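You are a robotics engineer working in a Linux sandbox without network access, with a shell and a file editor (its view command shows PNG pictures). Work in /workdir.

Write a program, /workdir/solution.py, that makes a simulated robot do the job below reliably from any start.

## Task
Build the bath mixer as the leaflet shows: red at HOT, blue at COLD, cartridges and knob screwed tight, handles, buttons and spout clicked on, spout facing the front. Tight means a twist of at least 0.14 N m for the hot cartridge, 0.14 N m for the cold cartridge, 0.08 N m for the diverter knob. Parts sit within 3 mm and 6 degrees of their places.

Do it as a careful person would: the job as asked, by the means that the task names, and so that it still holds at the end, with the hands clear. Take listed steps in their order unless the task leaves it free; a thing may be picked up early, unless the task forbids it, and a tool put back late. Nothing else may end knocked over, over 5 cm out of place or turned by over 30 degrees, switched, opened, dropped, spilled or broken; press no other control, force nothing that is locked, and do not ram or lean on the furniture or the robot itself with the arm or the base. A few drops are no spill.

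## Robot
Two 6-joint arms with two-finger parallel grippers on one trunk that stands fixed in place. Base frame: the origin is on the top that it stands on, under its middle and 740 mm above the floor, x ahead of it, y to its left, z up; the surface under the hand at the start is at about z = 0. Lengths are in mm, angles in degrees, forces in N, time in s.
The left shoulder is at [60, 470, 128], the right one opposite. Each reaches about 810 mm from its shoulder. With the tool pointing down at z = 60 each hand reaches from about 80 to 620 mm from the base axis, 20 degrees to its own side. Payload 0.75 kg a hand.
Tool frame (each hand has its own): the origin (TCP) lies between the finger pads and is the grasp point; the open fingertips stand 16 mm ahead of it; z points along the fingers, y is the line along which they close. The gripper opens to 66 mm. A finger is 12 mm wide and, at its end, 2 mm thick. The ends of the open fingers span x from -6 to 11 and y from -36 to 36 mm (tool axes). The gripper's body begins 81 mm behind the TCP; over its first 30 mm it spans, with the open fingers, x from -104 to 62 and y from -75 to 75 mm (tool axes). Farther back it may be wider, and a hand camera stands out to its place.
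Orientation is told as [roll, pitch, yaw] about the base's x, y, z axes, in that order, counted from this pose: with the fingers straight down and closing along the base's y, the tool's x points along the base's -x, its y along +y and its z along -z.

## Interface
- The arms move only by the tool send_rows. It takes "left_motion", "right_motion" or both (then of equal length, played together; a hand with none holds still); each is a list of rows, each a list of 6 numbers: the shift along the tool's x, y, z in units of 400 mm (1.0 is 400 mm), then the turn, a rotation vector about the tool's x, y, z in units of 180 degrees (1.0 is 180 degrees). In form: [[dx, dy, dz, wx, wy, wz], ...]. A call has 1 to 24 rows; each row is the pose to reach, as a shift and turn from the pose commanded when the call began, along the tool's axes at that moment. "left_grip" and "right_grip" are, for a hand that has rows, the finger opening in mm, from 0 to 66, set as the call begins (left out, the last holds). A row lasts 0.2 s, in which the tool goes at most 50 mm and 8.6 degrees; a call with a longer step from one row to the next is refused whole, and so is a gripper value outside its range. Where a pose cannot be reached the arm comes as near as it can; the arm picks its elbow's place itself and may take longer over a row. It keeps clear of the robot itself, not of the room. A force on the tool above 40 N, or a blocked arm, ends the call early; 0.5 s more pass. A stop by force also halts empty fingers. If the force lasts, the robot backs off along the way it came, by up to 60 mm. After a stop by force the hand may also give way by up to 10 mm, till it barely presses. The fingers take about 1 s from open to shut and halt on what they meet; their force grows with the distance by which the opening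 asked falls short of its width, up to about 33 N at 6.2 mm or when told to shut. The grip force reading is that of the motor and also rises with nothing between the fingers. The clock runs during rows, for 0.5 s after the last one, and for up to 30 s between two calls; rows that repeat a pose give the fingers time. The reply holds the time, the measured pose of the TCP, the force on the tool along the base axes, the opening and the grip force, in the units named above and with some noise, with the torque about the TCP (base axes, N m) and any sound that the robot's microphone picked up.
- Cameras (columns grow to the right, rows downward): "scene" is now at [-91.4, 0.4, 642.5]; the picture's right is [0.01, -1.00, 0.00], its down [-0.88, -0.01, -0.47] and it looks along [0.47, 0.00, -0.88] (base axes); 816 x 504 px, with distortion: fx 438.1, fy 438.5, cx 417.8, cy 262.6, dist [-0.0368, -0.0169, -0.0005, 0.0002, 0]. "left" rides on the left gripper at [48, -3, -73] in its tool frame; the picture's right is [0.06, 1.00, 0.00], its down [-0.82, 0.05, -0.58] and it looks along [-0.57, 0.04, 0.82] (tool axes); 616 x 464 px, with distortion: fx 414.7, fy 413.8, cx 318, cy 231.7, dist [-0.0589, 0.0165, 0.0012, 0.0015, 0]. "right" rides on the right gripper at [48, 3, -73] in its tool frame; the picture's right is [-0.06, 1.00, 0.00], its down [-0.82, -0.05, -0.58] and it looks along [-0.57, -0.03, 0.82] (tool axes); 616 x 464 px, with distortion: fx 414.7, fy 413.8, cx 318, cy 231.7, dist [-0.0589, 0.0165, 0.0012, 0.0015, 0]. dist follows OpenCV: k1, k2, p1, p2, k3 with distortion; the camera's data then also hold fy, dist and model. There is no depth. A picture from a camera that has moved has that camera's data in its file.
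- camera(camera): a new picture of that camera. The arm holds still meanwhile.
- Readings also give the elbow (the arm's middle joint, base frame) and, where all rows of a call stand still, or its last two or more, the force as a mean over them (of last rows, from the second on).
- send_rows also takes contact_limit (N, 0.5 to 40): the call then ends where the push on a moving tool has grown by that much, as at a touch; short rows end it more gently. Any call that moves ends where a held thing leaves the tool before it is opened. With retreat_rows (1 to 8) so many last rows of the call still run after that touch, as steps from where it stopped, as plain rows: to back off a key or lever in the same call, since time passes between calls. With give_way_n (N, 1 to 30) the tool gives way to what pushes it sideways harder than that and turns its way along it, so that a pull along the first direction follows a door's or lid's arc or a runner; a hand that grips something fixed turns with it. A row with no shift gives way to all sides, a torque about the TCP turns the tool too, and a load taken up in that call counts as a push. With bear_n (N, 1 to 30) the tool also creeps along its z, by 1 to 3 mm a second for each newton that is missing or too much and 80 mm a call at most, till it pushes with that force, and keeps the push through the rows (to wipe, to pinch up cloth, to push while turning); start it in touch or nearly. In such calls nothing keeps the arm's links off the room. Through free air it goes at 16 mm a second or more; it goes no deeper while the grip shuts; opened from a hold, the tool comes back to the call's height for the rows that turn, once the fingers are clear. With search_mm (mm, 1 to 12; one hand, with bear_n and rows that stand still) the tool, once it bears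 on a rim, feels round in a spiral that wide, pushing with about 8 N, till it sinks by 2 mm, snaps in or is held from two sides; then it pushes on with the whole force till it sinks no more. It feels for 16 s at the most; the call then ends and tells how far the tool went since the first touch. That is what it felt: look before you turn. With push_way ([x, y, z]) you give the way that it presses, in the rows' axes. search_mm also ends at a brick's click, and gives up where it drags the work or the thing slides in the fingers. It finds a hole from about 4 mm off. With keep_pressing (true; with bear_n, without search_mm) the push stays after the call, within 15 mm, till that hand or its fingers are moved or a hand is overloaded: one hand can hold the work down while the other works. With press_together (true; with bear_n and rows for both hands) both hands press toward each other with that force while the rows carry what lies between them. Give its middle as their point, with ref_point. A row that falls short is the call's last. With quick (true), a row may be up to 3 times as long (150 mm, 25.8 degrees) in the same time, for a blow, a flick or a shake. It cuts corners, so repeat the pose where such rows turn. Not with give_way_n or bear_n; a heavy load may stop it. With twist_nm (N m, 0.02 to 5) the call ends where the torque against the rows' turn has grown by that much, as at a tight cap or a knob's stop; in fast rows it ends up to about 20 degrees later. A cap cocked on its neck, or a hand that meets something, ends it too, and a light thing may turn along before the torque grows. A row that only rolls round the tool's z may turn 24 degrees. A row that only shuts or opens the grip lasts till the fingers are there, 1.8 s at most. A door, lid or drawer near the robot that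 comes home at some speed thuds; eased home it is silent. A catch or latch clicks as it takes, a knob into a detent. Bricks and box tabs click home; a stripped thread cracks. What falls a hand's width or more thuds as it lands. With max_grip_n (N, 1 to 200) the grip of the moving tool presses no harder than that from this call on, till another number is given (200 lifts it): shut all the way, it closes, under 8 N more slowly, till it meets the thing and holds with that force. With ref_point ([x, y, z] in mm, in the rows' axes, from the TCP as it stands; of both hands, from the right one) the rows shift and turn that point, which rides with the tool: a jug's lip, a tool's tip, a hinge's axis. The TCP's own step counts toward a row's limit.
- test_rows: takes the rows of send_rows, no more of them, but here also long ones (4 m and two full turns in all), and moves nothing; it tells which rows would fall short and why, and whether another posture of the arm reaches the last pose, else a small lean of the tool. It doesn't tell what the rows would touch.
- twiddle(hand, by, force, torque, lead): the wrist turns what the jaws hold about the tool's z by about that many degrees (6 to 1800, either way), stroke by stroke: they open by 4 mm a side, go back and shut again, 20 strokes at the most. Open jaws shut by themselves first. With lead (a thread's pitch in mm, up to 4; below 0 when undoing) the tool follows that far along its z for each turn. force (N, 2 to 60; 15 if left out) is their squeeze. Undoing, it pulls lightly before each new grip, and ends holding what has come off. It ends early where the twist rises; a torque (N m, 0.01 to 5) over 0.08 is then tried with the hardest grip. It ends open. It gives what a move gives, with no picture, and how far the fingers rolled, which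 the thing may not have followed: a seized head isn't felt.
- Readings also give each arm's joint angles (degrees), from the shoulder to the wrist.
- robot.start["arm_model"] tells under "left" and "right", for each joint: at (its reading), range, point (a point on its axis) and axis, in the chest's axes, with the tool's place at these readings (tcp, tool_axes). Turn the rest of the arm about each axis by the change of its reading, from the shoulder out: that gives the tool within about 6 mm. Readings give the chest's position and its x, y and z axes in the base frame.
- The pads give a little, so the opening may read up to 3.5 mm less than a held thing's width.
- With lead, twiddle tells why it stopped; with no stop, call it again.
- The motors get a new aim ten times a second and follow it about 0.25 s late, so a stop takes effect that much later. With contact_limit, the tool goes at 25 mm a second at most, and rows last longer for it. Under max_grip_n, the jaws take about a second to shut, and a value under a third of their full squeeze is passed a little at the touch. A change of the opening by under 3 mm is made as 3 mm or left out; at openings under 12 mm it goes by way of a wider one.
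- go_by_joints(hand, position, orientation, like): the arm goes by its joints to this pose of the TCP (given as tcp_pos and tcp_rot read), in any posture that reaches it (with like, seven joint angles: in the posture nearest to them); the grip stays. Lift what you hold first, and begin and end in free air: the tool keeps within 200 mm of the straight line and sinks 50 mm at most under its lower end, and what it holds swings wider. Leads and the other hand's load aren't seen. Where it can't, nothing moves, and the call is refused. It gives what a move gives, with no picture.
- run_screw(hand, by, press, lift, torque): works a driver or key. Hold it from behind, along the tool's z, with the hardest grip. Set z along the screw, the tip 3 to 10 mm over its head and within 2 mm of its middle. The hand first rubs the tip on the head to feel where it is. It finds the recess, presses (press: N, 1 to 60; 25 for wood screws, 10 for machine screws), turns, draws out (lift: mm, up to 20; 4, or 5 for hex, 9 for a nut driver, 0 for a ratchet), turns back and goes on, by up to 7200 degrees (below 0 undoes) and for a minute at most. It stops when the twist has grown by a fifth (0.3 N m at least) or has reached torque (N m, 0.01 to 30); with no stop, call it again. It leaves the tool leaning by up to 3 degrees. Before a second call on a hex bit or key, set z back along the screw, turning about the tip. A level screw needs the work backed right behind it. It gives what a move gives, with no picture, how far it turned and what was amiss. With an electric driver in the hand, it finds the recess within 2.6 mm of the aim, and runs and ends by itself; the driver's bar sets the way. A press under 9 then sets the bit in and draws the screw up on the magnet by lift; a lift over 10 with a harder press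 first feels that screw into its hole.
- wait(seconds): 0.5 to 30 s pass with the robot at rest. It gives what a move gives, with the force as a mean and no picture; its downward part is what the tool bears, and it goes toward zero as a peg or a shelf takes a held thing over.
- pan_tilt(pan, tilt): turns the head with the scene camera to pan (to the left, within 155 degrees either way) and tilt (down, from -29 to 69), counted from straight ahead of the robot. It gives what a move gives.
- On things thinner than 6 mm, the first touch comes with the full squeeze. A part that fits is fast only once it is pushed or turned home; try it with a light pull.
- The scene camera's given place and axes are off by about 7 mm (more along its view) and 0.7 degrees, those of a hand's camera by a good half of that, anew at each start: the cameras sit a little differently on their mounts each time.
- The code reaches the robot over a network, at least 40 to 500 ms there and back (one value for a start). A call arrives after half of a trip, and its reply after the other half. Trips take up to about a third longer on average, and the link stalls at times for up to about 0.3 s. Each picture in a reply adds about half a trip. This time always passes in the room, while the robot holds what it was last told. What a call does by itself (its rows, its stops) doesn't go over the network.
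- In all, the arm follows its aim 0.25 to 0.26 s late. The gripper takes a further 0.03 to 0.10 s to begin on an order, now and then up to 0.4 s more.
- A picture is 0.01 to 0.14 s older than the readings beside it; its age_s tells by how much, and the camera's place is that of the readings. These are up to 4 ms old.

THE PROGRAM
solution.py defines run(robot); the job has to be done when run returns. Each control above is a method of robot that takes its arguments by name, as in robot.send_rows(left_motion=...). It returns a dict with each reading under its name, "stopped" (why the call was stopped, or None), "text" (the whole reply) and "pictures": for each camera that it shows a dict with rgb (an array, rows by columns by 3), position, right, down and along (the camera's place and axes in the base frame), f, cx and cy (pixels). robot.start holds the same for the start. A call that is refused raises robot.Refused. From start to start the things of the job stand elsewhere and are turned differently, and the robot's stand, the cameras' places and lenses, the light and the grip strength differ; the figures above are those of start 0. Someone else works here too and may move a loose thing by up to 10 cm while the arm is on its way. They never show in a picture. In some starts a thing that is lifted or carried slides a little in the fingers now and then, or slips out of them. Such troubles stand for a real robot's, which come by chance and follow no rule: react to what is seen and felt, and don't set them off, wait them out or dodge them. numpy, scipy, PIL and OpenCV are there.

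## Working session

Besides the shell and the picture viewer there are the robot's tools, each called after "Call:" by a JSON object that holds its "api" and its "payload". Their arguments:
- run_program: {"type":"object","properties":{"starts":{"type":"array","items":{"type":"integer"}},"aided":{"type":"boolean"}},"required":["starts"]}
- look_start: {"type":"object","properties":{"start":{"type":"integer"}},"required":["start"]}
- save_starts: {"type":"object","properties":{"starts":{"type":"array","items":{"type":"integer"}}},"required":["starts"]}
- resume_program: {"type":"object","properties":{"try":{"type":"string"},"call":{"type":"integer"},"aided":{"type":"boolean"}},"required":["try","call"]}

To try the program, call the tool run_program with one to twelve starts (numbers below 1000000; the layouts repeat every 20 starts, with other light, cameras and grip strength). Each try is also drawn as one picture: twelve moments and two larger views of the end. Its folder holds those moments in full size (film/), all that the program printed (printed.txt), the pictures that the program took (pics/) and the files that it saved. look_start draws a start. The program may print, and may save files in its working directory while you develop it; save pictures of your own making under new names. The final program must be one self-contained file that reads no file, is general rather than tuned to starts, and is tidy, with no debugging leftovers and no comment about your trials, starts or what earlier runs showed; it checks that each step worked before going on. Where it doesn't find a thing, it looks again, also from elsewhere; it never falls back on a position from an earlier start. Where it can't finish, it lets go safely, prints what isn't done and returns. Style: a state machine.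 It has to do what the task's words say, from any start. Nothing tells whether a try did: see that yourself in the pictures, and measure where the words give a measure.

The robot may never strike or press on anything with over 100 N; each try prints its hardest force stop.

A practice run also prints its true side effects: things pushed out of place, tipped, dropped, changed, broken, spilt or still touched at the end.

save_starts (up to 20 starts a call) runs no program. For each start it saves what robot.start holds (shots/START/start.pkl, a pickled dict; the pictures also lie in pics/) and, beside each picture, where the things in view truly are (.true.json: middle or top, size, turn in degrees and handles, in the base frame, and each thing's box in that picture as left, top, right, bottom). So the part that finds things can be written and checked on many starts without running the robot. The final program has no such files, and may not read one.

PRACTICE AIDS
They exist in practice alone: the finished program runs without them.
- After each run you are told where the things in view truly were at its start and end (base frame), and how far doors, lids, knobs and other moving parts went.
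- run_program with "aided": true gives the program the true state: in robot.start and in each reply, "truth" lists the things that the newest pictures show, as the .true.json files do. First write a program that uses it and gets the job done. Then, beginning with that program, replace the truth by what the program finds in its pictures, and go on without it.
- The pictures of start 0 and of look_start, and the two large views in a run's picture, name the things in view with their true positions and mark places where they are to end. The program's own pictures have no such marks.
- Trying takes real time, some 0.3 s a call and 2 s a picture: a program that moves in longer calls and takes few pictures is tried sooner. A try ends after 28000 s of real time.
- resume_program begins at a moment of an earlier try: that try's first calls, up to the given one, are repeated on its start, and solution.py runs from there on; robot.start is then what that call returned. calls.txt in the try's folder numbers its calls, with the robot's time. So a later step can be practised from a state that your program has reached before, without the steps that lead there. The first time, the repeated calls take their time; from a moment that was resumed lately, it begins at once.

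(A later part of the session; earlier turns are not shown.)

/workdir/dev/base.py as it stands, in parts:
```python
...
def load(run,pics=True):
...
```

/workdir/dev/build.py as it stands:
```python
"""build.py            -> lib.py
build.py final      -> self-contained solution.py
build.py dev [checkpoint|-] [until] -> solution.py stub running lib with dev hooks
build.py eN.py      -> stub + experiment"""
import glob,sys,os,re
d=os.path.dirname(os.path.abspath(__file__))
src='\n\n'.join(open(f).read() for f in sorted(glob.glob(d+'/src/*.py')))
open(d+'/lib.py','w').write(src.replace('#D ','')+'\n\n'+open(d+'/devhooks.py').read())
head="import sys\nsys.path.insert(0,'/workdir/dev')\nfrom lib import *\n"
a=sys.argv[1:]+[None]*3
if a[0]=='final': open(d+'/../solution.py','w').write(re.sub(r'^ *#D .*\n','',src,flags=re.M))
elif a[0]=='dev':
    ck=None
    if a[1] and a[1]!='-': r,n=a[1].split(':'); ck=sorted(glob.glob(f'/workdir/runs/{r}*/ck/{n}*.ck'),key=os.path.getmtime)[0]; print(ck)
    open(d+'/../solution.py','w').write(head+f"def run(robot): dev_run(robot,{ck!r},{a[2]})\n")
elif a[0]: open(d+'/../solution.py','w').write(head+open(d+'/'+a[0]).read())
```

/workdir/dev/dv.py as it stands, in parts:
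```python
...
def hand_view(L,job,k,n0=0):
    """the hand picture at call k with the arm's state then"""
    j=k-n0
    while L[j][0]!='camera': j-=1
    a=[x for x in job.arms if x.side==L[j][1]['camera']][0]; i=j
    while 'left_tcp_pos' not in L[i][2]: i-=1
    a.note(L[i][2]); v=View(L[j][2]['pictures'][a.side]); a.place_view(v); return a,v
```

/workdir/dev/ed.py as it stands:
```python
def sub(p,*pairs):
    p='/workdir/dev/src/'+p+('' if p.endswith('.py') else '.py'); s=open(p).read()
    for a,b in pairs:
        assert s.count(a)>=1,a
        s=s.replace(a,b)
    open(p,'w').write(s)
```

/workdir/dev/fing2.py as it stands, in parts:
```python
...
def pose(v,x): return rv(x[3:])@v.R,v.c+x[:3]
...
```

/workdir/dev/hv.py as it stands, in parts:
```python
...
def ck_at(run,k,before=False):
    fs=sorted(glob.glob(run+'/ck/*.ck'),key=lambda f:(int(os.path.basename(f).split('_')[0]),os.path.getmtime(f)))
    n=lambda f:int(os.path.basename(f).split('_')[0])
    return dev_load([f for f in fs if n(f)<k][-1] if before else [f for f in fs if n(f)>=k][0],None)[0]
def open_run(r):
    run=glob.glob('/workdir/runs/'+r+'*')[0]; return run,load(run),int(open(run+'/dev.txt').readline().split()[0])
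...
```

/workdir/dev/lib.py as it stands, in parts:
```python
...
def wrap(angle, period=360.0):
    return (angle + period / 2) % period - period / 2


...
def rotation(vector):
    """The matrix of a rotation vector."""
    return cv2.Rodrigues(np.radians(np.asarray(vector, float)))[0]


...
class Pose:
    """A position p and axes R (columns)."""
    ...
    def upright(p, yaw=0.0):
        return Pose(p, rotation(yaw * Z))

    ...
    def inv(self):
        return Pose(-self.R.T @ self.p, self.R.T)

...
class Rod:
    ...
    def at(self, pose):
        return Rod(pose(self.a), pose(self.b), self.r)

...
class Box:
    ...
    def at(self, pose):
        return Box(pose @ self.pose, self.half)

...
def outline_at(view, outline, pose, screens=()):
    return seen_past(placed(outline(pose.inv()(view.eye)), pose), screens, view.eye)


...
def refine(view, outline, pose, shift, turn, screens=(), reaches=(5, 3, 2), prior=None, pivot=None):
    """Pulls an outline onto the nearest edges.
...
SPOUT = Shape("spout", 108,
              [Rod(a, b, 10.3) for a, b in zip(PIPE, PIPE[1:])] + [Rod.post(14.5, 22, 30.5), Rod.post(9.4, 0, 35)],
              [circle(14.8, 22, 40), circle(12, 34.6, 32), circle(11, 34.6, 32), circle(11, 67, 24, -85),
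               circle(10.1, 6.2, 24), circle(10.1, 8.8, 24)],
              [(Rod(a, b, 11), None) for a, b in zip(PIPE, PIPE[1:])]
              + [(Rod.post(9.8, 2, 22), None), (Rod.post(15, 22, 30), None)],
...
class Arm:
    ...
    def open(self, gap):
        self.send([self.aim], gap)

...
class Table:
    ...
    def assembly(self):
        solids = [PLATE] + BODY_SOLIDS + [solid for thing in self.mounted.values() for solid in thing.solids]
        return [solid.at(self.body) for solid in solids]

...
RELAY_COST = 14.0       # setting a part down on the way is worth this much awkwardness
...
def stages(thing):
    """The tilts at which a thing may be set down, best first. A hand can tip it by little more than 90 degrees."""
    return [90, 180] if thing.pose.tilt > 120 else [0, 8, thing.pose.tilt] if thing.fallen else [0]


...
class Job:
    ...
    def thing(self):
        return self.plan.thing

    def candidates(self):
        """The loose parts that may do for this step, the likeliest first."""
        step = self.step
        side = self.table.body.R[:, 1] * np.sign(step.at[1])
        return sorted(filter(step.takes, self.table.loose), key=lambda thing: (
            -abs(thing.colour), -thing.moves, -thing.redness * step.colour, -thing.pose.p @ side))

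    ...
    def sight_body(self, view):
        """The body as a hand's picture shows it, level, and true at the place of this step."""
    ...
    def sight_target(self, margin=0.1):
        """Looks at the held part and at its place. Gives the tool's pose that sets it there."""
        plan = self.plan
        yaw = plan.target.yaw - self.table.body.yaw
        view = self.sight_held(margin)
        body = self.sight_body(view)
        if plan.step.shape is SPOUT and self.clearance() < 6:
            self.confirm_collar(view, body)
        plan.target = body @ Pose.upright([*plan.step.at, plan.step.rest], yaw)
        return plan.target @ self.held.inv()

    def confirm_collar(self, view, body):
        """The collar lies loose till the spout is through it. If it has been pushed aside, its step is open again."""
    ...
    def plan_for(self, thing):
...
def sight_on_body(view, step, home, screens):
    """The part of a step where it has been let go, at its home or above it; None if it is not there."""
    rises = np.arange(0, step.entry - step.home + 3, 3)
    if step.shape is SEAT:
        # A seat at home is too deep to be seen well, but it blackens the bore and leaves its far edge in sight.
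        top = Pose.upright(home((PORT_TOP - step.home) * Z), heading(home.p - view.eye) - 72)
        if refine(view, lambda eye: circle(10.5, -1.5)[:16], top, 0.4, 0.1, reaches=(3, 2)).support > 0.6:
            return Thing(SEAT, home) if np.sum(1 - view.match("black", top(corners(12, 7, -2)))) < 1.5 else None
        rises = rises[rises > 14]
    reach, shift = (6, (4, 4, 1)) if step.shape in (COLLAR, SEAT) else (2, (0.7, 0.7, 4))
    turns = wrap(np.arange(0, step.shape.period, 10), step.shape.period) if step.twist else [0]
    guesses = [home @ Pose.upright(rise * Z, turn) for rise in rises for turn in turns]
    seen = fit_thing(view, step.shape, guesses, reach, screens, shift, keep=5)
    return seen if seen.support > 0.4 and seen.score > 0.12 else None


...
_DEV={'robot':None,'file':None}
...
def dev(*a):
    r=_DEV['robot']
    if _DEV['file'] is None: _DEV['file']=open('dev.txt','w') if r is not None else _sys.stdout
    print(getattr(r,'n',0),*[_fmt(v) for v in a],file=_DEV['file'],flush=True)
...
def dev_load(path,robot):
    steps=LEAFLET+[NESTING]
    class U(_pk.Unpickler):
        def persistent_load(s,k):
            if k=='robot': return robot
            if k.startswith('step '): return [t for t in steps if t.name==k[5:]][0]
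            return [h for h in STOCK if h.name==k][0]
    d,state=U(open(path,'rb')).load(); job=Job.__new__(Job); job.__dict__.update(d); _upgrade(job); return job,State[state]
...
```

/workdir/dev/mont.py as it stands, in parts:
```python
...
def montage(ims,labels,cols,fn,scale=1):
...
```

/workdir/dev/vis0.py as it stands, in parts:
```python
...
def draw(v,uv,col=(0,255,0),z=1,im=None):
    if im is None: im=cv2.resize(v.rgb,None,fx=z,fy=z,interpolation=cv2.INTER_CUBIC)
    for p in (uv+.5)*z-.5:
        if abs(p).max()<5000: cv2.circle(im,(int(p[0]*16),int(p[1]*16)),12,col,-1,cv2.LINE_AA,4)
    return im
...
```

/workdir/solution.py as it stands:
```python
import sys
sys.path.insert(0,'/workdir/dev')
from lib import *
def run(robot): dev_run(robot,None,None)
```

```bash
cd /workdir/dev; export OMP_NUM_THREADS=1; cp -r src src_057; PYTHONPATH=. python3 - <<'E'
from ed import sub
sub('60_planning',("""        for tilt, price in zip(stages(thing), (0, 2, 8)):
""","""        for tilt, price in zip(stages(thing), (0, 2, 10)):
            if thing.fallen and abs(tilt - thing.pose.tilt) < 30:
                price += 2 * RELAY_COST * thing.moves       # such a move only gains room, and once should do
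"""))
E
python3 build.py; cat > t91.py <<'E'
from hv import *
for spec in sys.argv[1:]:
    r,cks=spec.split(':')
    run=glob.glob('/workdir/runs/'+r+'*')[0]
    for ck in cks.split(','):
        job,_=dev_load(run+'/ck/'+ck+'.ck',None)
        lib._DEV['file']=sys.stdout
        job.plan_for(job.candidates()[0])
E
python3 t91.py 057_start245:734_CHOOSE,739_GRASP,771_GRASP 2>&1 | tail; cd ../runs; for s in 208 211 203; do echo == $s; awk '/-- CHOOSE spout/{f=1} f' 057_start$s/dev.txt | cut -c1-190 | head -70; done
```

```text
0 plan right spout into its block 9.5 [486.3 -162.2 15.1] [437.7 -155.6 6.1] [12.0 36.0 94.0 64.0 62.0 -118.0] [53.0 48.0 55.0 -34.0 100.0 -55.0] lean 40.0 tilt 92.5 0.32
0 plan right spout into its block 12.5 [483.3 -160.7 13.1] [437.3 -154.5 3.8] [12.0 36.0 94.0 63.0 62.0 -119.0] [53.0 49.0 55.0 -33.0 101.0 -55.0] lean 40.0 tilt 92.3 0.00
0 plan right spout into its block 12.8 [549.6 -256.7 12.9] [437.3 -154.5 3.8] [4.0 28.0 109.0 82.0 43.0 -121.0] [53.0 49.0 54.0 -33.0 101.0 -55.0] lean 40.0 tilt 92.2 0.00
== 208
795 -- CHOOSE spout t 1254.4
795 plan right spout 13.1 [406.9 -245.3 2.8] [345.3 1.5 68.5] [34.0 18.0 98.0 -3.0 62.0 -157.0] [59.0 46.0 39.0 -3.0 94.0 -113.0] lean 0.00 tilt 0.43 0.00
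795 -- APPROACH spout t 1254.4
800 seen [-0.7 0.5 0.2] -1.27 0.55 0.55 0.00
800 lies 0.88 1.11
800 seen [-1.8 2.9 1.1] -0.25 0.80 0.77 0.00
800 plan right spout 13.0 [405.1 -242.4 3.9] [345.3 1.5 68.5] [34.0 17.0 99.0 -3.0 61.0 -166.0] [59.0 45.0 39.0 -3.0 94.0 -122.0] lean 0.00 tilt 0.53 0.00
800 -- GRASP spout t 1265.0
802 seen [0.2 0.6 1.0] 0.83 0.55 0.55 0.00
802 lies 0.74 1.10
802 seen [-0.1 0.1 0.8] 0.01 0.59 0.50 0.00
805 at grasp [0.0 0.2 1.3]
807 grip 21.0 33.1
809 held [0.3 -0.2 0.5] [0.5 1.2 -0.9] 0.71 0.44 0.17 0.00 21.0
809 -- CARRY spout t 1276.3
812 -- INSERT spout t 1284.3
813 held [-0.1 -0.0 0.2] [0.1 -0.1 0.4] 0.64 0.71 0.20 0.00 21.0
813 body [-0.0 -0.4 0.1] -0.01 0.55 528
816 held [-0.1 0.2 0.9] [-0.4 0.2 1.4] 0.69 0.68 0.25 0.00 21.0
816 held [-0.4 -0.1 1.7] [0.4 0.2 3.7] 0.69 0.68 0.26 0.00 21.0
816 body [-0.3 0.3 -0.1] 0.02 0.57 516
819 lined up [0.3 -0.3 2.6]
820 lowered [-0.3 -0.8 23.9] 0.00 2.30
821 lowered [-1.0 -0.3 25.7] 4.5 -0.80
822 held [-0.1 -0.1 1.3] [0.3 0.5 3.5] 0.65 0.70 0.26 0.00 21.0
822 body [0.3 0.1 0.2] -0.01 0.53 497
822 inserted [-1.2 -0.4 25.5] 25.5 
824 PRINT spout: the part stopped 25 mm short
824 -- INSERT spout t 1300.5
825 held [-0.6 0.1 -0.7] [-0.2 -1.4 0.6] 0.72 0.70 0.23 0.00 21.0
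825 body [-0.2 0.2 0.0] -0.03 0.56 544
827 lined up [-0.1 -0.3 4.5]
828 lowered [-0.2 -0.4 20.5] 0.00 3.1
829 lowered [-0.4 -0.1 15.8] 0.00 2.70
830 lowered [-0.4 -0.2 8.2] 0.00 2.70
831 lowered [-1.7 -0.1 0.1] 0.00 2.60
832 held [-0.9 0.2 -0.8] [-0.3 -1.6 0.2] 0.61 0.58 0.26 0.00 21.0
832 held [12.7 -1.4 5.2] [0.9 11.9 4.5] 0.46 0.58 0.34 0.00 21.0
832 body [0.5 0.1 0.0] 0.15 0.66 331
832 inserted [0.2 -0.2 0.1] 0.11 
832 -- PRESS spout t 1309.5
833 press 8 [0.0 -0.6 -1.5] [12.0 20.0 8.5] 21.0 
834 press 12 [-0.3 -1.1 -1.6] [-9.6 -15.2 -0.5] 21.0 
835 press 16 [-0.3 -0.9 -1.7] [8.5 14.7 15.5] 21.0 
836 press 20 [-0.7 -1.2 -1.6] [-6.5 -11.2 5.3] 21.0 
837 press 24 [-0.8 -1.1 -1.6] [4.6 8.2 14.4] 21.0 
838 press 28 [-1.1 -1.2 -1.9] [-6.1 -9.9 12.6] 21.0 
839 press 32 [-0.8 -0.6 -2.9] [9.1 15.3 22.2] 21.0 heard: snap
839 -- RELEASE spout t 1322.5
842 -- CHECK spout t 1326.8
843 body [-0.0 -0.2 1.9] -0.13 0.59 648
843 check [0.1 -0.1 -0.5] -0.42 0.77 0.37 0.00 True
843 PRINT spout: mounted
843 -- CHOOSE  t 1326.8
843 -- FINISH  t 1326.8
845 PRINT The mixer is built.
== 211
833 -- CHOOSE spout t 1417.2
833 plan right spout 15.2 [520.3 -439.0 3.9] [357.9 -157.5 68.5] [6.0 27.0 85.0 -2.0 70.0 -167.0] [48.0 18.0 86.0 -1.0 77.0 -125.0] lean 0.00 tilt 0.29 0.00
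833 -- APPROACH spout t 1417.2
838 seen [0.8 1.8 1.7] 0.28 0.53 0.42 0.00
838 lies 0.43 0.95
838 seen [-1.3 2.5 1.9] -0.17 0.83 0.83 0.00
838 plan right spout 15.0 [519.0 -436.5 5.8] [357.9 -157.5 68.5] [6.0 26.0 86.0 -1.0 69.0 -167.0] [48.0 18.0 86.0 -1.0 77.0 -125.0] lean 0.00 tilt 0.68 0.00
838 -- GRASP spout t 1428.4
840 seen [-0.3 0.0 0.4] 0.05 0.54 0.34 0.00
840 lies 0.35 0.88
840 seen [-0.5 -0.4 0.4] -0.21 0.80 0.80 0.00
843 at grasp [0.0 -0.2 1.5]
845 grip 21.1 33.1
847 held [0.8 0.1 0.9] [-0.2 1.5 3.4] 0.74 0.55 0.29 0.00 21.1
847 -- CARRY spout t 1440.0
850 -- INSERT spout t 1447.5
851 held [-0.2 0.0 0.2] [-0.2 -0.2 -0.6] 0.69 0.54 0.22 0.00 21.1
851 held [-0.3 -0.2 1.7] [0.4 0.4 3.6] 0.56 0.69 0.18 0.00 21.1
851 body [-0.3 -0.2 0.1] 0.07 0.64 397
853 lined up [-0.3 0.3 6.8]
854 lowered [-0.1 -0.0 20.2] 0.00 -1.80
855 lowered [-0.6 -0.2 15.8] 0.00 3.4
856 lowered [-0.3 -0.1 7.7] 0.00 2.60
857 lowered [0.3 0.2 -0.8] 0.00 3.0
858 held [0.1 0.0 0.0] [0.0 0.2 -0.0] 0.59 0.59 0.21 0.00 21.1
858 held [14.3 1.9 -0.1] [0.8 20.1 3.7] 0.45 0.59 0.13 0.00 21.1
858 body [0.3 -0.3 -0.2] -0.06 0.72 247
858 inserted [0.0 0.5 -0.5] -0.47 
858 -- PRESS spout t 1459.5
859 press 8 [0.5 0.3 -1.8] [4.4 2.7 11.7] 21.1 
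860 press 12 [0.4 0.4 -1.9] [2.8 3.8 14.9] 21.1 
861 press 16 [0.4 0.4 -2.1] [4.0 5.2 21.1] 21.1 
862 press 20 [-0.0 -0.0 -3.5] [-3.2 -3.2 20.0] 21.1 heard: snap
862 -- RELEASE spout t 1467.8
865 -- CHECK spout t 1472.2
866 body [-0.5 0.8 -0.1] 0.09 0.70 583
866 check [-0.1 0.3 0.1] -0.69 0.57 0.26 0.00 True
866 PRINT spout: mounted
866 -- CHOOSE  t 1472.2
866 -- FINISH  t 1472.2
868 PRINT The mixer is built.
== 203
727 -- CHOOSE spout t 1280.4
727 plan right spout 10.5 [363.6 -274.2 3.6] [300.5 0.6 68.5] [32.0 10.0 111.0 -2.0 60.0 -159.0] [63.0 38.0 53.0 -3.0 90.0 -118.0] lean 2.00 tilt 0.36 0.00
727 -- APPROACH spout t 1280.4
732 seen [0.3 3.8 1.1] 0.71 0.56 0.56 0.00
732 lies 0.77 1.13
732 seen [0.3 4.0 1.5] -0.34 0.73 0.73 0.00
732 plan right spout 10.5 [363.8 -270.2 5.1] [300.5 0.6 68.5] [33.0 9.0 112.0 -1.0 59.0 -159.0] [63.0 38.0 53.0 -3.0 90.0 -118.0] lean 2.00 tilt 0.79 0.00
732 -- GRASP spout t 1293.3
734 seen [0.7 -1.3 0.9] -0.29 0.46 0.46 0.00
734 lies 0.02 0.92
734 seen [0.3 -1.3 0.8] -0.30 0.88 0.84 0.00
738 at grasp [0.3 0.3 0.5]
740 grip 21.0 33.2
742 held [0.1 -0.2 -0.2] [0.0 0.2 1.5] 0.68 0.64 0.24 0.00 21.0
742 held [-0.0 0.0 2.0] [-0.1 0.9 0.0] 0.70 0.68 0.22 0.00 21.0
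742 -- CARRY spout t 1307.6
745 -- INSERT spout t 1319.1
746 held [0.5 0.1 1.2] [-0.2 1.3 1.2] 0.58 0.57 0.26 0.00 21.0
746 held [16.4 -0.3 2.7] [0.5 17.8 4.2] 0.50 0.57 0.31 0.00 21.0
746 body [0.4 0.6 0.5] 0.08 0.69 456
747 lined up [0.2 -0.3 6.6]
748 lowered [-0.1 -0.2 24.5] 0.00 2.50
749 lowered [-0.1 0.4 21.6] 0.00 2.60
750 lowered [0.1 0.6 18.4] 0.00 1.80
751 lowered [-0.1 0.7 16.0] 0.00 2.60
752 lowered [-0.2 0.9 10.9] 0.00 2.40
753 lowered [-0.8 0.4 4.5] 0.00 1.80
754 lowered [-0.5 -0.4 -1.0] 0.00 1.40
755 held [0.0 0.1 0.2] [-0.2 0.1 -0.9] 0.59 0.57 0.29 0.00 21.0
755 held [0.0 0.1 0.2] [-0.2 0.1 -0.9] 0.59 0.57 0.29 0.00 21.0
755 body [-0.5 -0.3 0.5] -0.05 0.71 286
755 inserted [-0.0 -0.1 -1.0] -1.01 
755 -- PRESS spout t 1333.4
756 press 8 [-0.6 -0.5 -1.7] [8.6 15.4 8.9] 21.0 
757 press 12 [-0.6 -0.6 -1.7] [3.5 6.4 9.5] 21.0 
758 press 16 [-0.9 -1.2 -1.9] [6.0 11.3 14.1] 21.0 
759 press 20 [-0.9 -1.2 -1.9] [-3.4 -8.3 9.2] 21.0 
760 press 24 [-0.9 -1.4 -2.0] [-2.9 -7.9 12.8] 21.0 
761 press 28 [-1.1 -1.4 -2.2] [2.5 3.3 19.8] 21.0 
762 press 32 [-0.4 -1.2 -3.1] [-2.5 -5.2 16.0] 21.0 heard: snap
762 -- RELEASE spout t 1347.0
765 -- CHECK spout t 1351.7
766 body [-0.2 0.9 0.5] 0.13 0.66 682
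766 check [-0.1 -0.0 -0.0] 0.20 0.59 0.29 0.00 True
766 PRINT spout: mounted
766 -- CHOOSE  t 1351.7
766 -- FINISH  t 1351.7
768 PRINT The mixer is built.
```

```bash
cd /workdir/dev; export OMP_NUM_THREADS=1; cat t54.py; python3 t54.py 057_start211 851,858,866 1.3 2
```

```text
"""t54.py run calls [zoom] [cols]: hand pictures with all known things' outlines as in the next checkpoint"""
from hv import *
run,L,n0=open_run(sys.argv[1]); ks=[int(k) for k in sys.argv[2].split(',')]; z=float(sys.argv[3]) if len(sys.argv)>3 else 1; ims=[]
for k in ks:
    job=ck_at(run,k); a,v=hand_view(L,job,k,n0)
    v.rgb=((v.rgb/255.)**.75*255).astype(np.uint8); im=None
    for t in job.table.loose: im=draw(v,outline_at(v,t.shape.outline,t.pose),z=z,im=im)
    if job.held is not None: im=draw(v,outline_at(v,job.thing.shape.outline,a.tool@job.held),(255,0,255),z=z,im=im)
    ims.append(im if im is not None else cv2.resize(v.rgb,None,fx=z,fy=z))
montage(ims,ks,int(sys.argv[4]) if len(sys.argv)>4 else 2,'/workdir/pics/a.png',1)
```

View /workdir/pics/a.png

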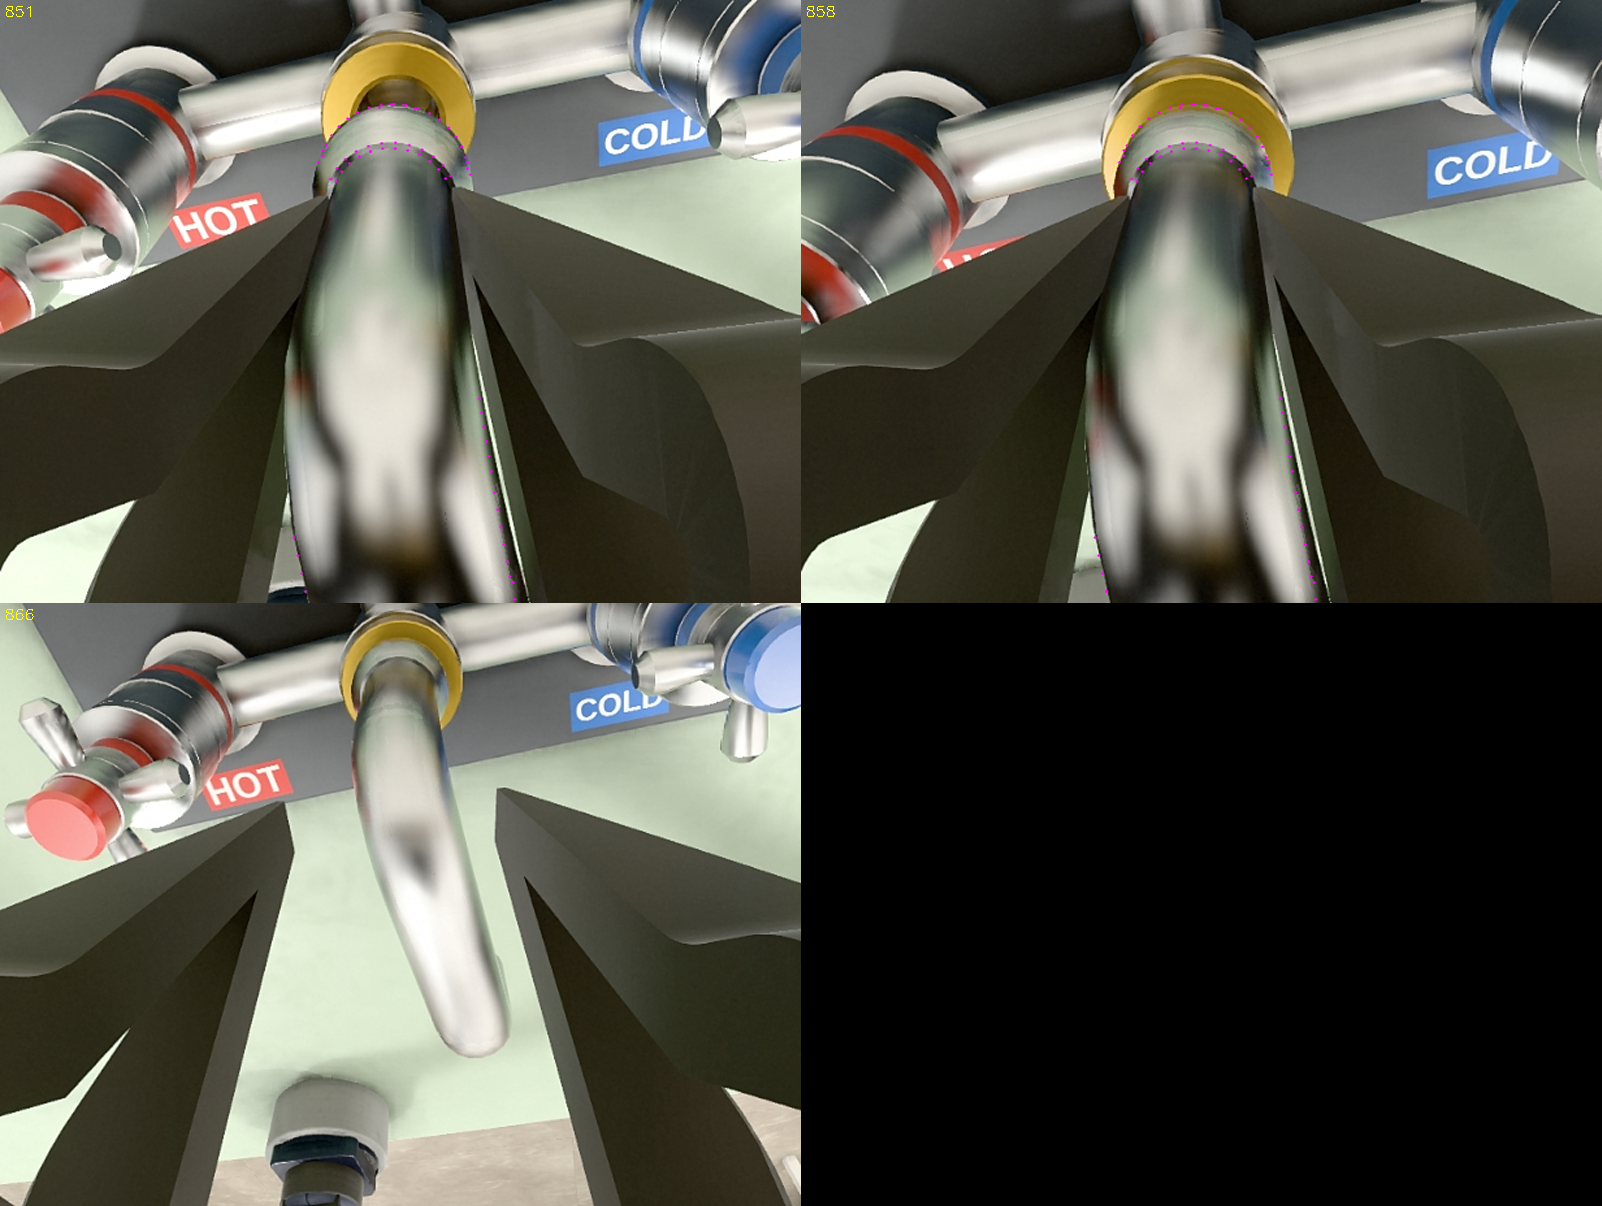

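```bash
cd /workdir/dev; export OMP_NUM_THREADS=1; python3 - <<'E'
import json,glob
f=glob.glob('/workdir/shots/1011/pics/*scene*.true.json')[0]
d=json.load(open(f)); print(json.dumps(d)[:1500])
E
cat > t92.py <<'E'
from hv import *
ims=[];ks=[]
for spec in sys.argv[1:]:
    r,k=spec.split(':');k=int(k)
    run,L,n0=open_run(r); job=ck_at(run,k); a,v=hand_view(L,job,k,n0)
    step=[s for s in job.table.mounted if s.shape is SPOUT][0]
    m=job.table.mounted.pop(step); v.screens=SPOUT.at(job.table.body@m.pose)
    body=job.sight_body(v); v.screens=[]
    out=[]
    for d in np.arange(-5,5.1,1):
        p=body@Pose.upright(m.pose.p,d)
        f=refine(v,SPOUT.outline,p,0.4,0.05,job.table.assembly(),(2,))
        out.append('%d:%.2f'%(d,f.support))
    print(r,m.pose.yaw,' '.join(out))
    ims.append(draw(v,outline_at(v,SPOUT.outline,body@m.pose),z=1.5)); ks.append(k)
montage(ims,ks,2,'/workdir/pics/a.png',1)
E
python3 t92.py 057_start211:866 057_start203:766
```

```text
{"time_s": 0.0, "things": [{"name": "valve seat", "centre": [381.0, 367.0, 6.0], "size": [20.0, 19.0, 12.0], "yaw": -34.0, "tilt": 0, "foot_top_z": [0.0, 12.0], "box": [166, 291, 180, 303]}, {"name": "valve shroud", "centre": [275.0, 249.0, 14.0], "size": [42.0, 42.0, 28.0], "yaw": -118.0, "tilt": 0, "foot_top_z": [0.0, 28.0], "box": [215, 322, 245, 351]}, {"name": "valve seat", "centre": [190.0, -87.0, 6.0], "size": [20.0, 19.0, 12.0], "yaw": 152.0, "tilt": 0, "foot_top_z": [0.0, 12.0], "box": [426, 345, 437, 359]}, {"name": "valve shroud", "centre": [515.0, -68.0, 14.0], "size": [42.0, 42.0, 28.0], "yaw": -165.0, "tilt": 0, "foot_top_z": [0.0, 28.0], "box": [382, 199, 402, 223]}, {"name": "spout collar", "centre": [196.0, -142.0, 6.0], "size": [39.0, 39.0, 11.0], "yaw": 118.0, "tilt": 0, "foot_top_z": [0.0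, 11.0], "box": [450, 333, 473, 356]}, {"name": "hot cartridge", "centre": [420.0, 265.0, 35.0], "size": [27.0, 28.0, 58.0], "yaw": -60.0, "tilt": 0, "foot_top_z": [6.0, 64.0], "box": [216, 253, 234, 275]}, {"name": "hot cross handle", "centre": [197.0, 240.0, 14.0], "size": [58.0, 58.0, 27.0], "yaw": 96.0, "tilt": 0, "foot_top_z": [0.0, 27.0], "box": [211, 361, 249, 396]}, {"name": "hot index button", "centre": [472.0, 174.0, 20.0], "size": [21.0, 21.0, 17.0], "yaw": -60.0, "tilt": 0, "foot_top_z": [11.0, 28.0], "box": [270, 234, 281, 245]}, {"name": "cold cartridge", "centre": [447.0, 217.0, 35.0], "size": [27.0, 28.0, 58.0], "yaw": -60.0, "tilt": 0, "foot_top_z": [6.0, 
057_start211 -0.6922542934936262 -5:0.45 -4:0.44 -3:0.44 -2:0.47 -1:0.52 0:0.49 1:0.56 2:0.57 3:0.79 4:0.58 5:0.51
057_start203 0.2008498246616923 -5:0.53 -4:0.50 -3:0.55 -2:0.54 -1:0.51 0:0.52 1:0.53 2:0.59 3:0.78 4:0.57 5:0.54
```

Call:
{"api": "save_starts", "payload": {"starts": [211,203]}}

```text
shots/211: start.pkl, pics/000_scene.true.json, pics/000_right.true.json, pics/000_left.true.json
shots/203: start.pkl, pics/000_scene.true.json, pics/000_right.true.json, pics/000_left.true.json
```

```bash
cd /workdir/dev/src; cat 36_finding.py; cat 55_steps.py; sed -n 1,187p 50_table.py
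```

```text
# ---------------------------------------------------------------- finding things in a picture

def judged(view, shape, fit, screens=()):
    """The thing that a fit stands for, scored by its edges and by those paints that can be seen."""
    matches = [view.match(paint, seen_past(fit.pose(points), screens, view.eye))
               for paint, points in shape.paints.items()]
    shares = [match.mean() for match in matches if len(match) > 2]
    shown = min(1.0, fit.count / len(outline_at(view, shape.outline, fit.pose)) / 0.55)
    thing = Thing(shape, fit.pose, shown * fit.support * float(np.mean(shares or [0])), shown * fit.support, fit)
    if shape.marked is not None:
        marks = fit.pose(shape.marked)
        thing.redness = float(np.sum(view.match("red", marks) - view.match("blue", marks))) / len(marks)
    return thing


def fit_thing(view, shape, guesses, reach, screens=(), shift=(6, 6, 2), turn=(0.7, 0.7, 8), level=True, keep=3):
    """The best fit of a thing within reach, in mm, of the guessed poses."""
    pixels = max(reach * view.scale(guesses[0].p), 3)
    level = level and unit(view.eye - guesses[0].p)[2] > 0.45
    fits = [refine(view, shape.outline, guess, shift, turn, screens, (4, 3, 2))
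            for guess in search(view, shape.outline, guesses, pixels, screens, keep=keep, level=level)]
    return max((judged(view, shape, fit, screens) for fit in fits), key=lambda thing: thing.merit,
               default=Thing(shape, guesses[0], fit=Fit(guesses[0])))


def guesses_at(view, shape, lie, level, point, pixel):
    """The poses at every yaw in which a shape rests on a level in that lie, with a point of it at a pixel."""
    scale = view.scale(view.on_level(pixel, level)[0])
    step = min(15, 350 / np.linalg.norm(shape.hull - point, axis=1).max() / max(1, 0.6 * scale))
    poses = [shape.resting(rotation(yaw * Z) @ lie, level)
             for yaw in np.arange(0, (shape.period if abs(lie[2, 2]) > 0.99 else 360) or 1, step)]
    return [pose.shifted(view.on_level(pixel, pose(point)[2])[0] - pose(point)) for pose in poses]


def spot(view, shape, paint, lies, levels, screens, most=10):
    """Fits of a shape wherever one of its paints shows.

    lies are the axes that it may have, apart from its yaw. levels gives, for points, the level
    that it would rest on there, or nan where it cannot be.
    """
    core, size = shape.paints[paint].mean(0), np.ptp(shape.paints[paint], axis=0).max() / 2
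    pixels = view.peaks(paint, 0.55 * min(size, 25) * view.scale(view.on_level(view.centre, 0)[0]))
    points = view.on_level(pixels, shape.resting(lies[0])(core)[2])
    seeds = np.c_[points + levels(points)[:, None] * Z, pixels, levels(points)]
    steep = np.linalg.norm(points - view.eye, axis=1) < 1.8 * view.eye[2]
    seeds = seen_past(seeds[steep & np.isfinite(seeds[:, 5])], screens, view.eye)
    found = []
    while len(seeds) and len(found) < most:
        guesses = [guess for lie in lies for guess in guesses_at(view, shape, lie, seeds[0, 5], core, seeds[0, 3:5])]
        found.append(fit_thing(view, shape, guesses, 5 + 0.6 * size, screens))
        if view.extent(paint, seeds[0, 3:5]) > 2.5 * shape.span * view.scale(seeds[0, :3]):
            found[-1].score /= 2        # likely the corner of something large of the same paint
        seeds = seeds[np.linalg.norm(seeds[:, :3] - seeds[0, :3], axis=1) > 6 + size / 2]
    return found


# The leaflet's frame lies at the middle of its lower edge; it leans back on a stand.
BOARD = Box(Pose(R=rotation(30 * Y)) @ Pose([2, 0, 151.5]), (2, 213, 151.5))
STAND = Box(Pose([146, 0, 80]), (53, 210, 80))


def find_leaflet(view):
    """Finds the leaflet by its lower edge: white above it, the table in front and beside it."""
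    board = np.array([[0.5 * z, y, z] for z in (5, 14) for y in np.linspace(-200, 200, 9)]
                     + [[0.5 * z, y, z] for z in (30, 50) for y in (-200, 200)])
    around = np.array([[x, y, 0] for x in (-8, -20) for y in np.linspace(-200, 200, 9)]
                      + [[x, y, 0] for x in (0, -10) for y in (-225, 225)])
    places = np.mgrid[300:800:6, -500:500:8, 0:1].reshape(3, -1).T
    best = 0.6, None
    for yaw in range(-30, 31, 3):
        score = sum(view.sample(paint, places[:, None] + Pose.upright([0, 0, 0], yaw)(points)).mean(1)
                    for paint, points in (("white", board), ("table", around))) / 2
        if score.max() > best[0]:
            best = score.max(), Pose.upright(places[score.argmax()], yaw)
    if best[1] is None:
        return None
    rim = polygon(BOARD.pose(np.array([[-1, 1, -1], [-1, -1, -1], [-1, -1, 1], [-1, 1, 1]]) * BOARD.half), 20, 0.03)
    return refine(view, lambda eye: rim, best[1], (15, 15, 2), (0.3, 0.3, 4), view.screens, (12, 8, 5, 3, 2)).pose
# ---------------------------------------------------------------- the steps of the leaflet

@dataclass(eq=False)
class Step:
    """One part to mount. The heights are those of the part's foot."""
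    name: str
    shape: Shape
    at: tuple               # its axis in the body's frame
    over: float             # the highest thing that it has to pass over
    entry: float            # here it meets its hole or its stem
    rest: float             # this far the hand lowers it without force
    home: float             # here it ends
    colour: int = 0
    twist: float = 0.0      # screwed this tight, in N m; well over what is asked, as the reading is rough
    pitch: float = 0.0      # of its thread
    clicks: bool = False

    def takes(self, thing):
        return thing.shape is self.shape and thing.colour * self.colour >= 0


def pair(shape, *heights, marked=False, **fastening):
    return [Step(f"{port} {shape.name}", shape, PORTS[port], *heights, colour * marked, **fastening)
            for port, colour in (("hot", RED), ("cold", BLUE))]


LEAFLET = (pair(SEAT, 78, 78, 72.5, 53)
           + pair(CARTRIDGE, 78, 78, 72, 66, marked=True, twist=0.25, pitch=2)
           + pair(SHROUD, 124, 99, 79, 78)
           + [Step("diverter knob", KNOB, DIVERTER, 83, 83, 75.5, 69.5, twist=0.13, pitch=1)]
           + pair(HANDLE, 124, 124, 110, 108.3, marked=True, clicks=True)
           + pair(BUTTON, 135.5, 135.5, 130, 128.5, marked=True, clicks=True)
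           + [Step("collar", COLLAR, PORTS["hub"], 78, 78, 78, 78),
              Step("spout", SPOUT, PORTS["hub"], 89, 89, 68.5, 66, clicks=True)])

# A spout that lies on its side is first stood up in its block; this step is in the block's frame.
NESTING = Step("spout into its block", SPOUT, tuple(SPOUT_NEST.p[:2]), 27, 27, 6, 5)
# ---------------------------------------------------------------- what is known of the table

TOP = Box(Pose([300, 0, -50]), (1000, 1000, 50))
POLE = [Rod.post(50, 0, 60), Rod([0, 0, 0], [-105, 0, 500], 36)]
SHOULDER = [Rod.post(105, 0, 22), Rod.post(64, 0, 85), Rod.post(52, 0, 165)]
LEAST_SCORE, CLEAR_SCORE = 0.3, 0.41


class Table:
    """The body with what is mounted on it, the loose things, and what stands in the way."""

    def __init__(self, arms):
        self.place_robot(arms)
        self.leaflet = []
        self.body = Pose()
        self.mounted = {}           # by step, with poses in the body's frame
        self.loose = []
        self.carried = []
        self.refuted = []           # sightings that a closer look did not bear out
        self.spilt = False          # a part has fallen; it may lie anywhere and any way up
        self.wary = False           # only a clear sighting of it counts

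    def place_robot(self, arms):
        shifts = [arm.base(arm.errors)(arm.chain.shoulder) - arm.chain.shoulder for arm in arms]
        self.fixtures = [solid.at(Pose(np.mean(shifts, axis=0) * [1, 1, 0])) for solid in POLE]
        for arm, shift in zip(arms, shifts):
            self.fixtures += [solid.at(Pose((arm.chain.shoulder + shift) * [1, 1, 0])) for solid in SHOULDER]

    def note_spill(self):
        self.spilt = self.wary = True

    def forget_all(self):
        """A false sighting may be what hides a missing part."""
        self.loose, self.refuted, self.spilt, self.wary = [], [], True, False

    def assembly(self):
        solids = [PLATE] + BODY_SOLIDS + [solid for thing in self.mounted.values() for solid in thing.solids]
        return [solid.at(self.body) for solid in solids]

    def labels(self):
        return [label.at(self.body) for label in LABELS]

    def assembly_outline(self, eye):
        things = list(self.mounted.values())
        curves = [seen_past(body_outline(eye), [solid for thing in things for solid in thing.solids], eye)]
        for thing in things:
            others = BODY_SOLIDS + [solid for other in things if other is not thing for solid in other.solids]
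            curves.append(seen_past(placed(thing.shape.outline(thing.pose.inv()(eye)), thing.pose), others, eye))
        return np.vstack(curves)

    def solids(self, without=None):
        return ([TOP] + self.fixtures + self.leaflet + self.assembly()
                + [solid for thing in self.loose if thing is not without for solid in thing.solids])

    def note_leaflet(self, view):
        if leaflet := find_leaflet(view):
            self.leaflet = [BOARD.at(leaflet), STAND.at(leaflet)]

    def all_of(self, *shapes):
        return [thing for thing in self.loose if thing.shape in shapes]

    def drop(self, thing):
        self.loose = [other for other in self.loose if other is not thing]

    def missing(self, shape):
        known = self.loose + self.carried + list(self.mounted.values())
        return STOCK[shape] - sum(thing.shape is shape for thing in known)

    def levels(self, shape, points, fallen):
        """The level that a shape would rest on at these points; nan where it cannot be."""
        points = points * [1, 1, 0] + 5 * Z
        inside = np.abs(points[:, :2] - [330, 0]) < [390, 680 if self.spilt else 600]
        levels = np.where(inside.all(1), 0.0, np.nan)
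        for solid in self.fixtures + self.leaflet:
            levels[solid.distance(points) < 2] = np.nan
        levels[PLATE.at(self.body).distance(points) < 0] = PLATE_TOP if self.spilt else np.nan
        for block in self.all_of(*NESTS):
            top = block.shape.height if self.spilt else np.nan
            levels[block.solids[0].distance(points) < 0] = top if fallen else NESTS[block.shape].get(shape, top)
        return levels

    def rested(self, thing):
        """A thing's pose, raised out of what it stands on if it has been measured too low."""
        level = np.nan_to_num(self.levels(thing.shape, thing.middle[None], thing.fallen)[0])
        sunk = level - thing.pose(thing.shape.hull)[:, 2].min()
        return thing.pose.shifted(sunk * Z) if 0 < sunk < 6 else thing.pose

    def sight(self, view, shape, fallen=False):
        """All that might be a thing of this shape in the picture."""
        screens = self.fixtures + self.leaflet + self.assembly() + view.screens
        if shape not in NESTS:
            screens = screens + [block.solids[0] for block in self.all_of(*NESTS)]
        if shape is SPOUT and not fallen:
            nests = [block.pose @ Pose.upright([0, 0, 0], end) @ SPOUT_NEST
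                     for block in self.all_of(SPOUT_BLOCK) for end in (0, 180)]
            return [fit_thing(view, shape, [nest], 14, screens, turn=(1, 1, 4)) for nest in nests]
        lies = [rotation(vector) for vector in shape.fallen] if fallen else [np.eye(3)]
        rest = view.without(self.leaflet + self.assembly()[1:] + self.labels() + [
            solid for thing in self.loose if thing.shape not in NESTS for solid in thing.solids])
        return [thing for paint in shape.paints if lies
                for thing in spot(rest, shape, paint, lies, lambda at: self.levels(shape, at, fallen), screens)]

    def admit(self, sighted):
        """Takes the best of the sighted things into the stock, as far as they are missing."""
        for thing in sorted(sighted, key=lambda thing: -thing.score):
            others = self.assembly()[1:] + [solid for other in self.loose for solid in other.solids
                                            if thing.fallen or thing.shape not in NESTS.get(other.shape, ())]
            least = CLEAR_SCORE if self.wary and thing.shape not in (SPOUT, *NESTS) else LEAST_SCORE
            known = any(old.shape is thing.shape and norm(old.middle - thing.middle) < 12
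                        for old in self.refuted + self.loose)
            hull = thing.pose(thing.shape.hull)
            fits_in = gaps(np.vstack([hull, (hull + thing.solids[0].middle) / 2]), others).min() > -4
            if thing.score > least and self.missing(thing.shape) > 0 and fits_in and not known:
                self.loose.append(thing)

    def survey(self, view, shapes=tuple(STOCK), thorough=True):
        """Adds the missing things that the picture shows: blocks first, upright before fallen."""
        parts = [shape for shape in shapes if shape not in NESTS]
        rounds = [(parts, [False, True])] if self.spilt else [(parts, [False])] + [(parts, [True])] * thorough
        for kinds, ways in [(NESTS, [False])] + rounds:
            self.admit([thing for shape in kinds if self.missing(shape) > 0
                        for fallen in ways for thing in self.sight(view, shape, fallen)])

    def confirm(self, view):
        """Forgets the things whose places the picture shows to be empty."""
        for thing in list(self.loose):
            screens = self.solids(thing)[1:] + view.screens
            whole = outline_at(view, thing.shape.outline, thing.pose)
            shown = view.shows(view.project(seen_past(whole, screens, view.eye)[:, :3]))
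            if shown.sum() > 0.7 * len(whole) and fit_thing(view, thing.shape, [thing.pose], 8, screens).score < 0.2:
                self.drop(thing)

    def nest_of(self, spout):
        """The block that the spout stands in, if any; that tells at which end the block has its hole."""
        for block in self.all_of(SPOUT_BLOCK):
            for pose in (block.pose, block.pose @ Pose.upright([0, 0, 0], 180)):
                if norm(pose(SPOUT_NEST.p) - spout.pose.p) < 25 and not spout.fallen:
                    block.pose = pose
                    return block
        return None

    def likeliest_lie(self, view, seen, middle, reach, screens):
        """The thing as it was seen or, if that fits better, lying another way."""
        shape, fits = seen.shape, []
        bottom = seen.pose(shape.hull)[:, 2].min()
        for tip in (0 * Y, *shape.fallen) if shape.fallen else ():
            level = bottom if bottom > PLATE_TOP + 20 else self.levels(shape, middle[None], norm(tip) > 0)[0]
            if np.isfinite(level):
                guesses = guesses_at(view, shape, rotation(tip), level, shape.middle, view.project(middle))
                fits.append(fit_thing(view, shape, guesses, reach, screens, (6, 6, 3), (2, 2, 8), keep=5))
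        #D dev('lies', seen.pose.tilt, seen.merit, *['%.0f:%.2f' % (fit.pose.tilt, fit.merit) for fit in fits])
        for rival in sorted(fits, key=lambda fit: -fit.merit):
            # Two lies may have most of their outline in common; what tells them apart counts again.
            lead = rival.fit.support_beyond(seen.fit) - seen.fit.support_beyond(rival.fit)
            if rival.merit + (lead if abs(rival.pose.tilt - seen.pose.tilt) > 25 else -0.12) > seen.merit:
                seen = rival
        return seen

    def update(self, view, thing, reach, least=0.4):
        """Finds a thing within reach of its place in a hand's picture. Tells whether it is there."""
        shape, pose = thing.shape, thing.pose
        span = 4 if reach < 10 else 10 if shape.period in (0, 90, 180, 360) else shape.period / 2
        count = round(span / min(8, 300 / shape.span)) if shape.period or thing.fallen else 0
        turns = [rotation(k * span / max(count, 1) * Z) for k in range(-count, count + 1)]
        block = self.nest_of(thing) if shape is SPOUT else None
        if block and self.update(view, block, reach + 6, 0.3):
            # The block shows better where the spout stands than the spout itself, which may lean in it.
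            foot = Pose.upright(block.pose(SPOUT_NEST.p), pose.yaw)
            guesses, reach, slack = [foot.turned(turn, foot.p) for turn in turns], 2, ((0.7, 0.7, 0.5), (2, 2, 6))
        else:
            guesses = [pose.turned(turn, thing.middle).shifted(up * Z) for turn in turns for up in (-3, 0, 3)]
            slack = ((6, 6, 3),)
        nested = NESTS.get(shape, ())
        screens = self.leaflet + self.assembly() + view.screens + [
            solid for other in self.loose if other is not thing and other.shape not in nested for solid in other.solids]
        seen = fit_thing(view, shape, guesses, reach, screens, *slack, keep=5)
        #D dev('seen', seen.pose.p - pose.p, wrap(seen.pose.yaw - pose.yaw), seen.support, seen.score, seen.redness)
        if reach > 10 and not block:
            seen = self.likeliest_lie(view.without(self.labels()), seen, thing.middle, reach, screens)
        if seen.support < least or reach > 10 and seen.merit < 1.5 * least:
            return False
        thing.pose = Pose.upright(seen.pose.p, seen.pose.yaw) if not seen.fallen and not block else seen.pose
        thing.note_colour(seen.redness)
        for block in self.all_of(*NESTS) if thing.fallen else ():
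            if gaps(thing.pose(shape.hull), block.solids).min() < 35:
                self.update(view, block, min(reach, 12), 0.3)
        return True
```

```bash
cd /workdir/dev; export OMP_NUM_THREADS=1; PYTHONPATH=. python3 - <<'E'
from ed import sub
sub('70_job',("""        return plan.target @ self.held.inv()

    def confirm_collar""","""        # How the spout is turned about its pipe is known better from the grasp than from so close a picture.
        turned = np.clip((plan.grip @ self.held).yaw, -4, 4) if plan.step.shape is SPOUT else 0
        return plan.target @ Pose(R=rotation(turned * Z)) @ self.held.inv()

    def confirm_collar"""),
("""    turns = wrap(np.arange(0, step.shape.period, 10), step.shape.period) if step.twist else [0]
""","""    period = step.shape.period
    turns = wrap(np.arange(0, period, 10), period) if step.twist else np.arange(-9, 10, 1.5) if period else [0]
"""))
E
python3 build.py; cat > t93.py <<'E'
"""re-run the checks of handles and spouts"""
from hv import *
import re,time
for run in sorted(glob.glob('/workdir/runs/'+sys.argv[1]+'*')):
    run,L,n0=open_run(os.path.basename(run)); lines=open(run+'/dev.txt').read().split('\n'); out=[]
    last=None
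    for l in lines:
        w=l.split()
        if len(w)>3 and w[1]=='--' and w[2]=='CHECK': last=w
        if len(w)>2 and w[1]=='check' and last and ('spout' in last or 'handle' in last):
            k=int(w[0]); job,_=dev_load(run+'/ck/%s_CHECK.ck'%last[0],None); a,v=hand_view(L,job,k,n0)
            step,thing=job.step,job.thing; v.screens=thing.solids
            body=job.sight_body(v); home=Pose.upright(body([*step.at,step.home]),thing.pose.yaw); t=time.time()
            seen=sight_on_body(v,step,home,job.table.assembly()); old=l.split(']')[-1].split()
            out.append('%s old %s/%s new %s %.1f/%.2f (%.1fs)'%(step.name[:4],old[0],old[1],(seen.pose.p-home.p).round(1),wrap(seen.pose.yaw-body.yaw,step.shape.period),seen.support,time.time()-t) if seen else step.name+' NONE')
    print(os.path.basename(run)[-4:],' | '.join(out))
E
python3 t93.py 057
```

```text
t201 hot  old -0.35/0.70 new [-0.4  0.2  1.4] -2.2/0.74 (0.4s) | cold old 0.45/0.72 new [ 0.1 -1.5  1.1] 0.4/0.72 (0.6s) | spou old -0.61/0.81 new [-0.4 -0.  -1.5] -0.6/0.82 (1.0s)
t203 hot  old 0.02/0.70 new [-0.6 -0.7  0.3] -2.7/0.72 (0.4s) | cold old 0.79/0.77 new [ 0.  -1.1  0.7] 0.8/0.77 (0.4s) | spou old 0.20/0.59 new [-0.  -0.1 -0.7] 2.6/0.79 (1.0s)
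t205 hot  old -0.34/0.72 new [0.1 1.  1.1] -2.3/0.75 (0.4s) | cold old 0.17/0.84 new [-1.   0.   1.9] 0.2/0.84 (0.4s) | spou old -0.12/0.86 new [ 0.2 -0.3 -0.4] -0.1/0.84 (1.0s)
t207 hot  old -1.09/0.78 new [-0.3  0.6  1.1] -1.4/0.80 (0.3s) | cold old 0.35/0.69 new [-0.3 -0.1  1.3] 0.8/0.70 (0.4s) | spou old -0.67/0.82 new [-0.2  0.1 -1.4] -0.7/0.82 (1.0s)
t208 hot  old -0.38/0.75 new [-0.5  1.2  0.9] -2.6/0.78 (0.4s) | cold old 0.11/0.77 new [ 0.3 -0.4  0.9] 2.2/0.79 (0.4s) | spou old -0.42/0.77 new [-0.2 -0.1 -0.9] -0.4/0.77 (1.0s)
t210 hot  old -0.04/0.74 new [-0.5  0.2  1.4] -0.0/0.74 (0.4s) | cold old 0.84/0.72 new [-0.6 -0.5  1.7] 2.2/0.75 (0.4s) | spou old 0.86/0.78 new [-0.1  0.2 -0.1] 0.8/0.77 (1.0s)
t211 hot  old 0.34/0.76 new [0.3 1.1 0.6] -0.1/0.77 (0.4s) | cold old 0.24/0.74 new [-0.8 -0.6  1.3] 1.9/0.77 (0.4s) | spou old -0.69/0.57 new [ 0.   0.1 -0.1] 3.1/0.85 (1.0s)
t218 hot  old -0.19/0.75 new [ 0.1 -0.1  1.3] -2.0/0.79 (0.4s) | cold old 0.31/0.77 new [-1.  -1.   0.7] 2.5/0.80 (0.4s) | spou old 0.80/0.73 new [-0.   0.1  0.2] 0.8/0.73 (1.1s)
t219 hot  old -0.91/0.71 new [-0.1  0.8 -0.1] -3.0/0.81 (0.4s) | cold old 0.46/0.77 new [-0.2 -0.1  1.9] 0.5/0.77 (0.4s) | spou old 0.18/0.82 new [-0.3 -0.  -1. ] 0.2/0.82 (1.3s)
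t221 hot  old -0.91/0.77 new [-0.7  0.7  0.9] -3.0/0.77 (0.4s) | cold old 1.82/0.83 new [-0.4 -0.1  0.7] 1.8/0.83 (0.4s) | spou old 0.41/0.85 new [-0.1  0.  -0.4] 0.4/0.84 (1.0s)
t225 hot  old -0.04/0.69 new [-1.3  1.   0.9] 2.5/0.73 (0.4s) | cold old 0.88/0.70 new [-1.   0.2  1.8] 2.3/0.73 (0.4s) | spou old 0.67/0.83 new [ 0.2 -0.4  0.3] 0.7/0.83 (0.8s)
t245 hot  old -0.42/0.75 new [-0.3  0.3  1.3] -0.4/0.75 (0.4s) | cold old 0.51/0.75 new [ 0.1 -0.7  0.8] 2.8/0.83 (0.4s)
```

```bash
cd /workdir/dev; export OMP_NUM_THREADS=1; PYTHONPATH=. python3 - <<'E'
from ed import sub
sub('70_job',("""    period = step.shape.period
    turns = wrap(np.arange(0, period, 10), period) if step.twist else np.arange(-9, 10, 1.5) if period else [0]
""","""    turns = np.arange(-9, 10, 1.5) if step.shape is SPOUT else [0]
    if step.twist:
        turns = wrap(np.arange(0, step.shape.period, 10), step.shape.period)
"""))
E
python3 build.py; python3 build.py dev; cat ../solution.py | tail -5
```

```text
import sys
sys.path.insert(0,'/workdir/dev')
from lib import *
def run(robot): dev_run(robot,None,None)
```

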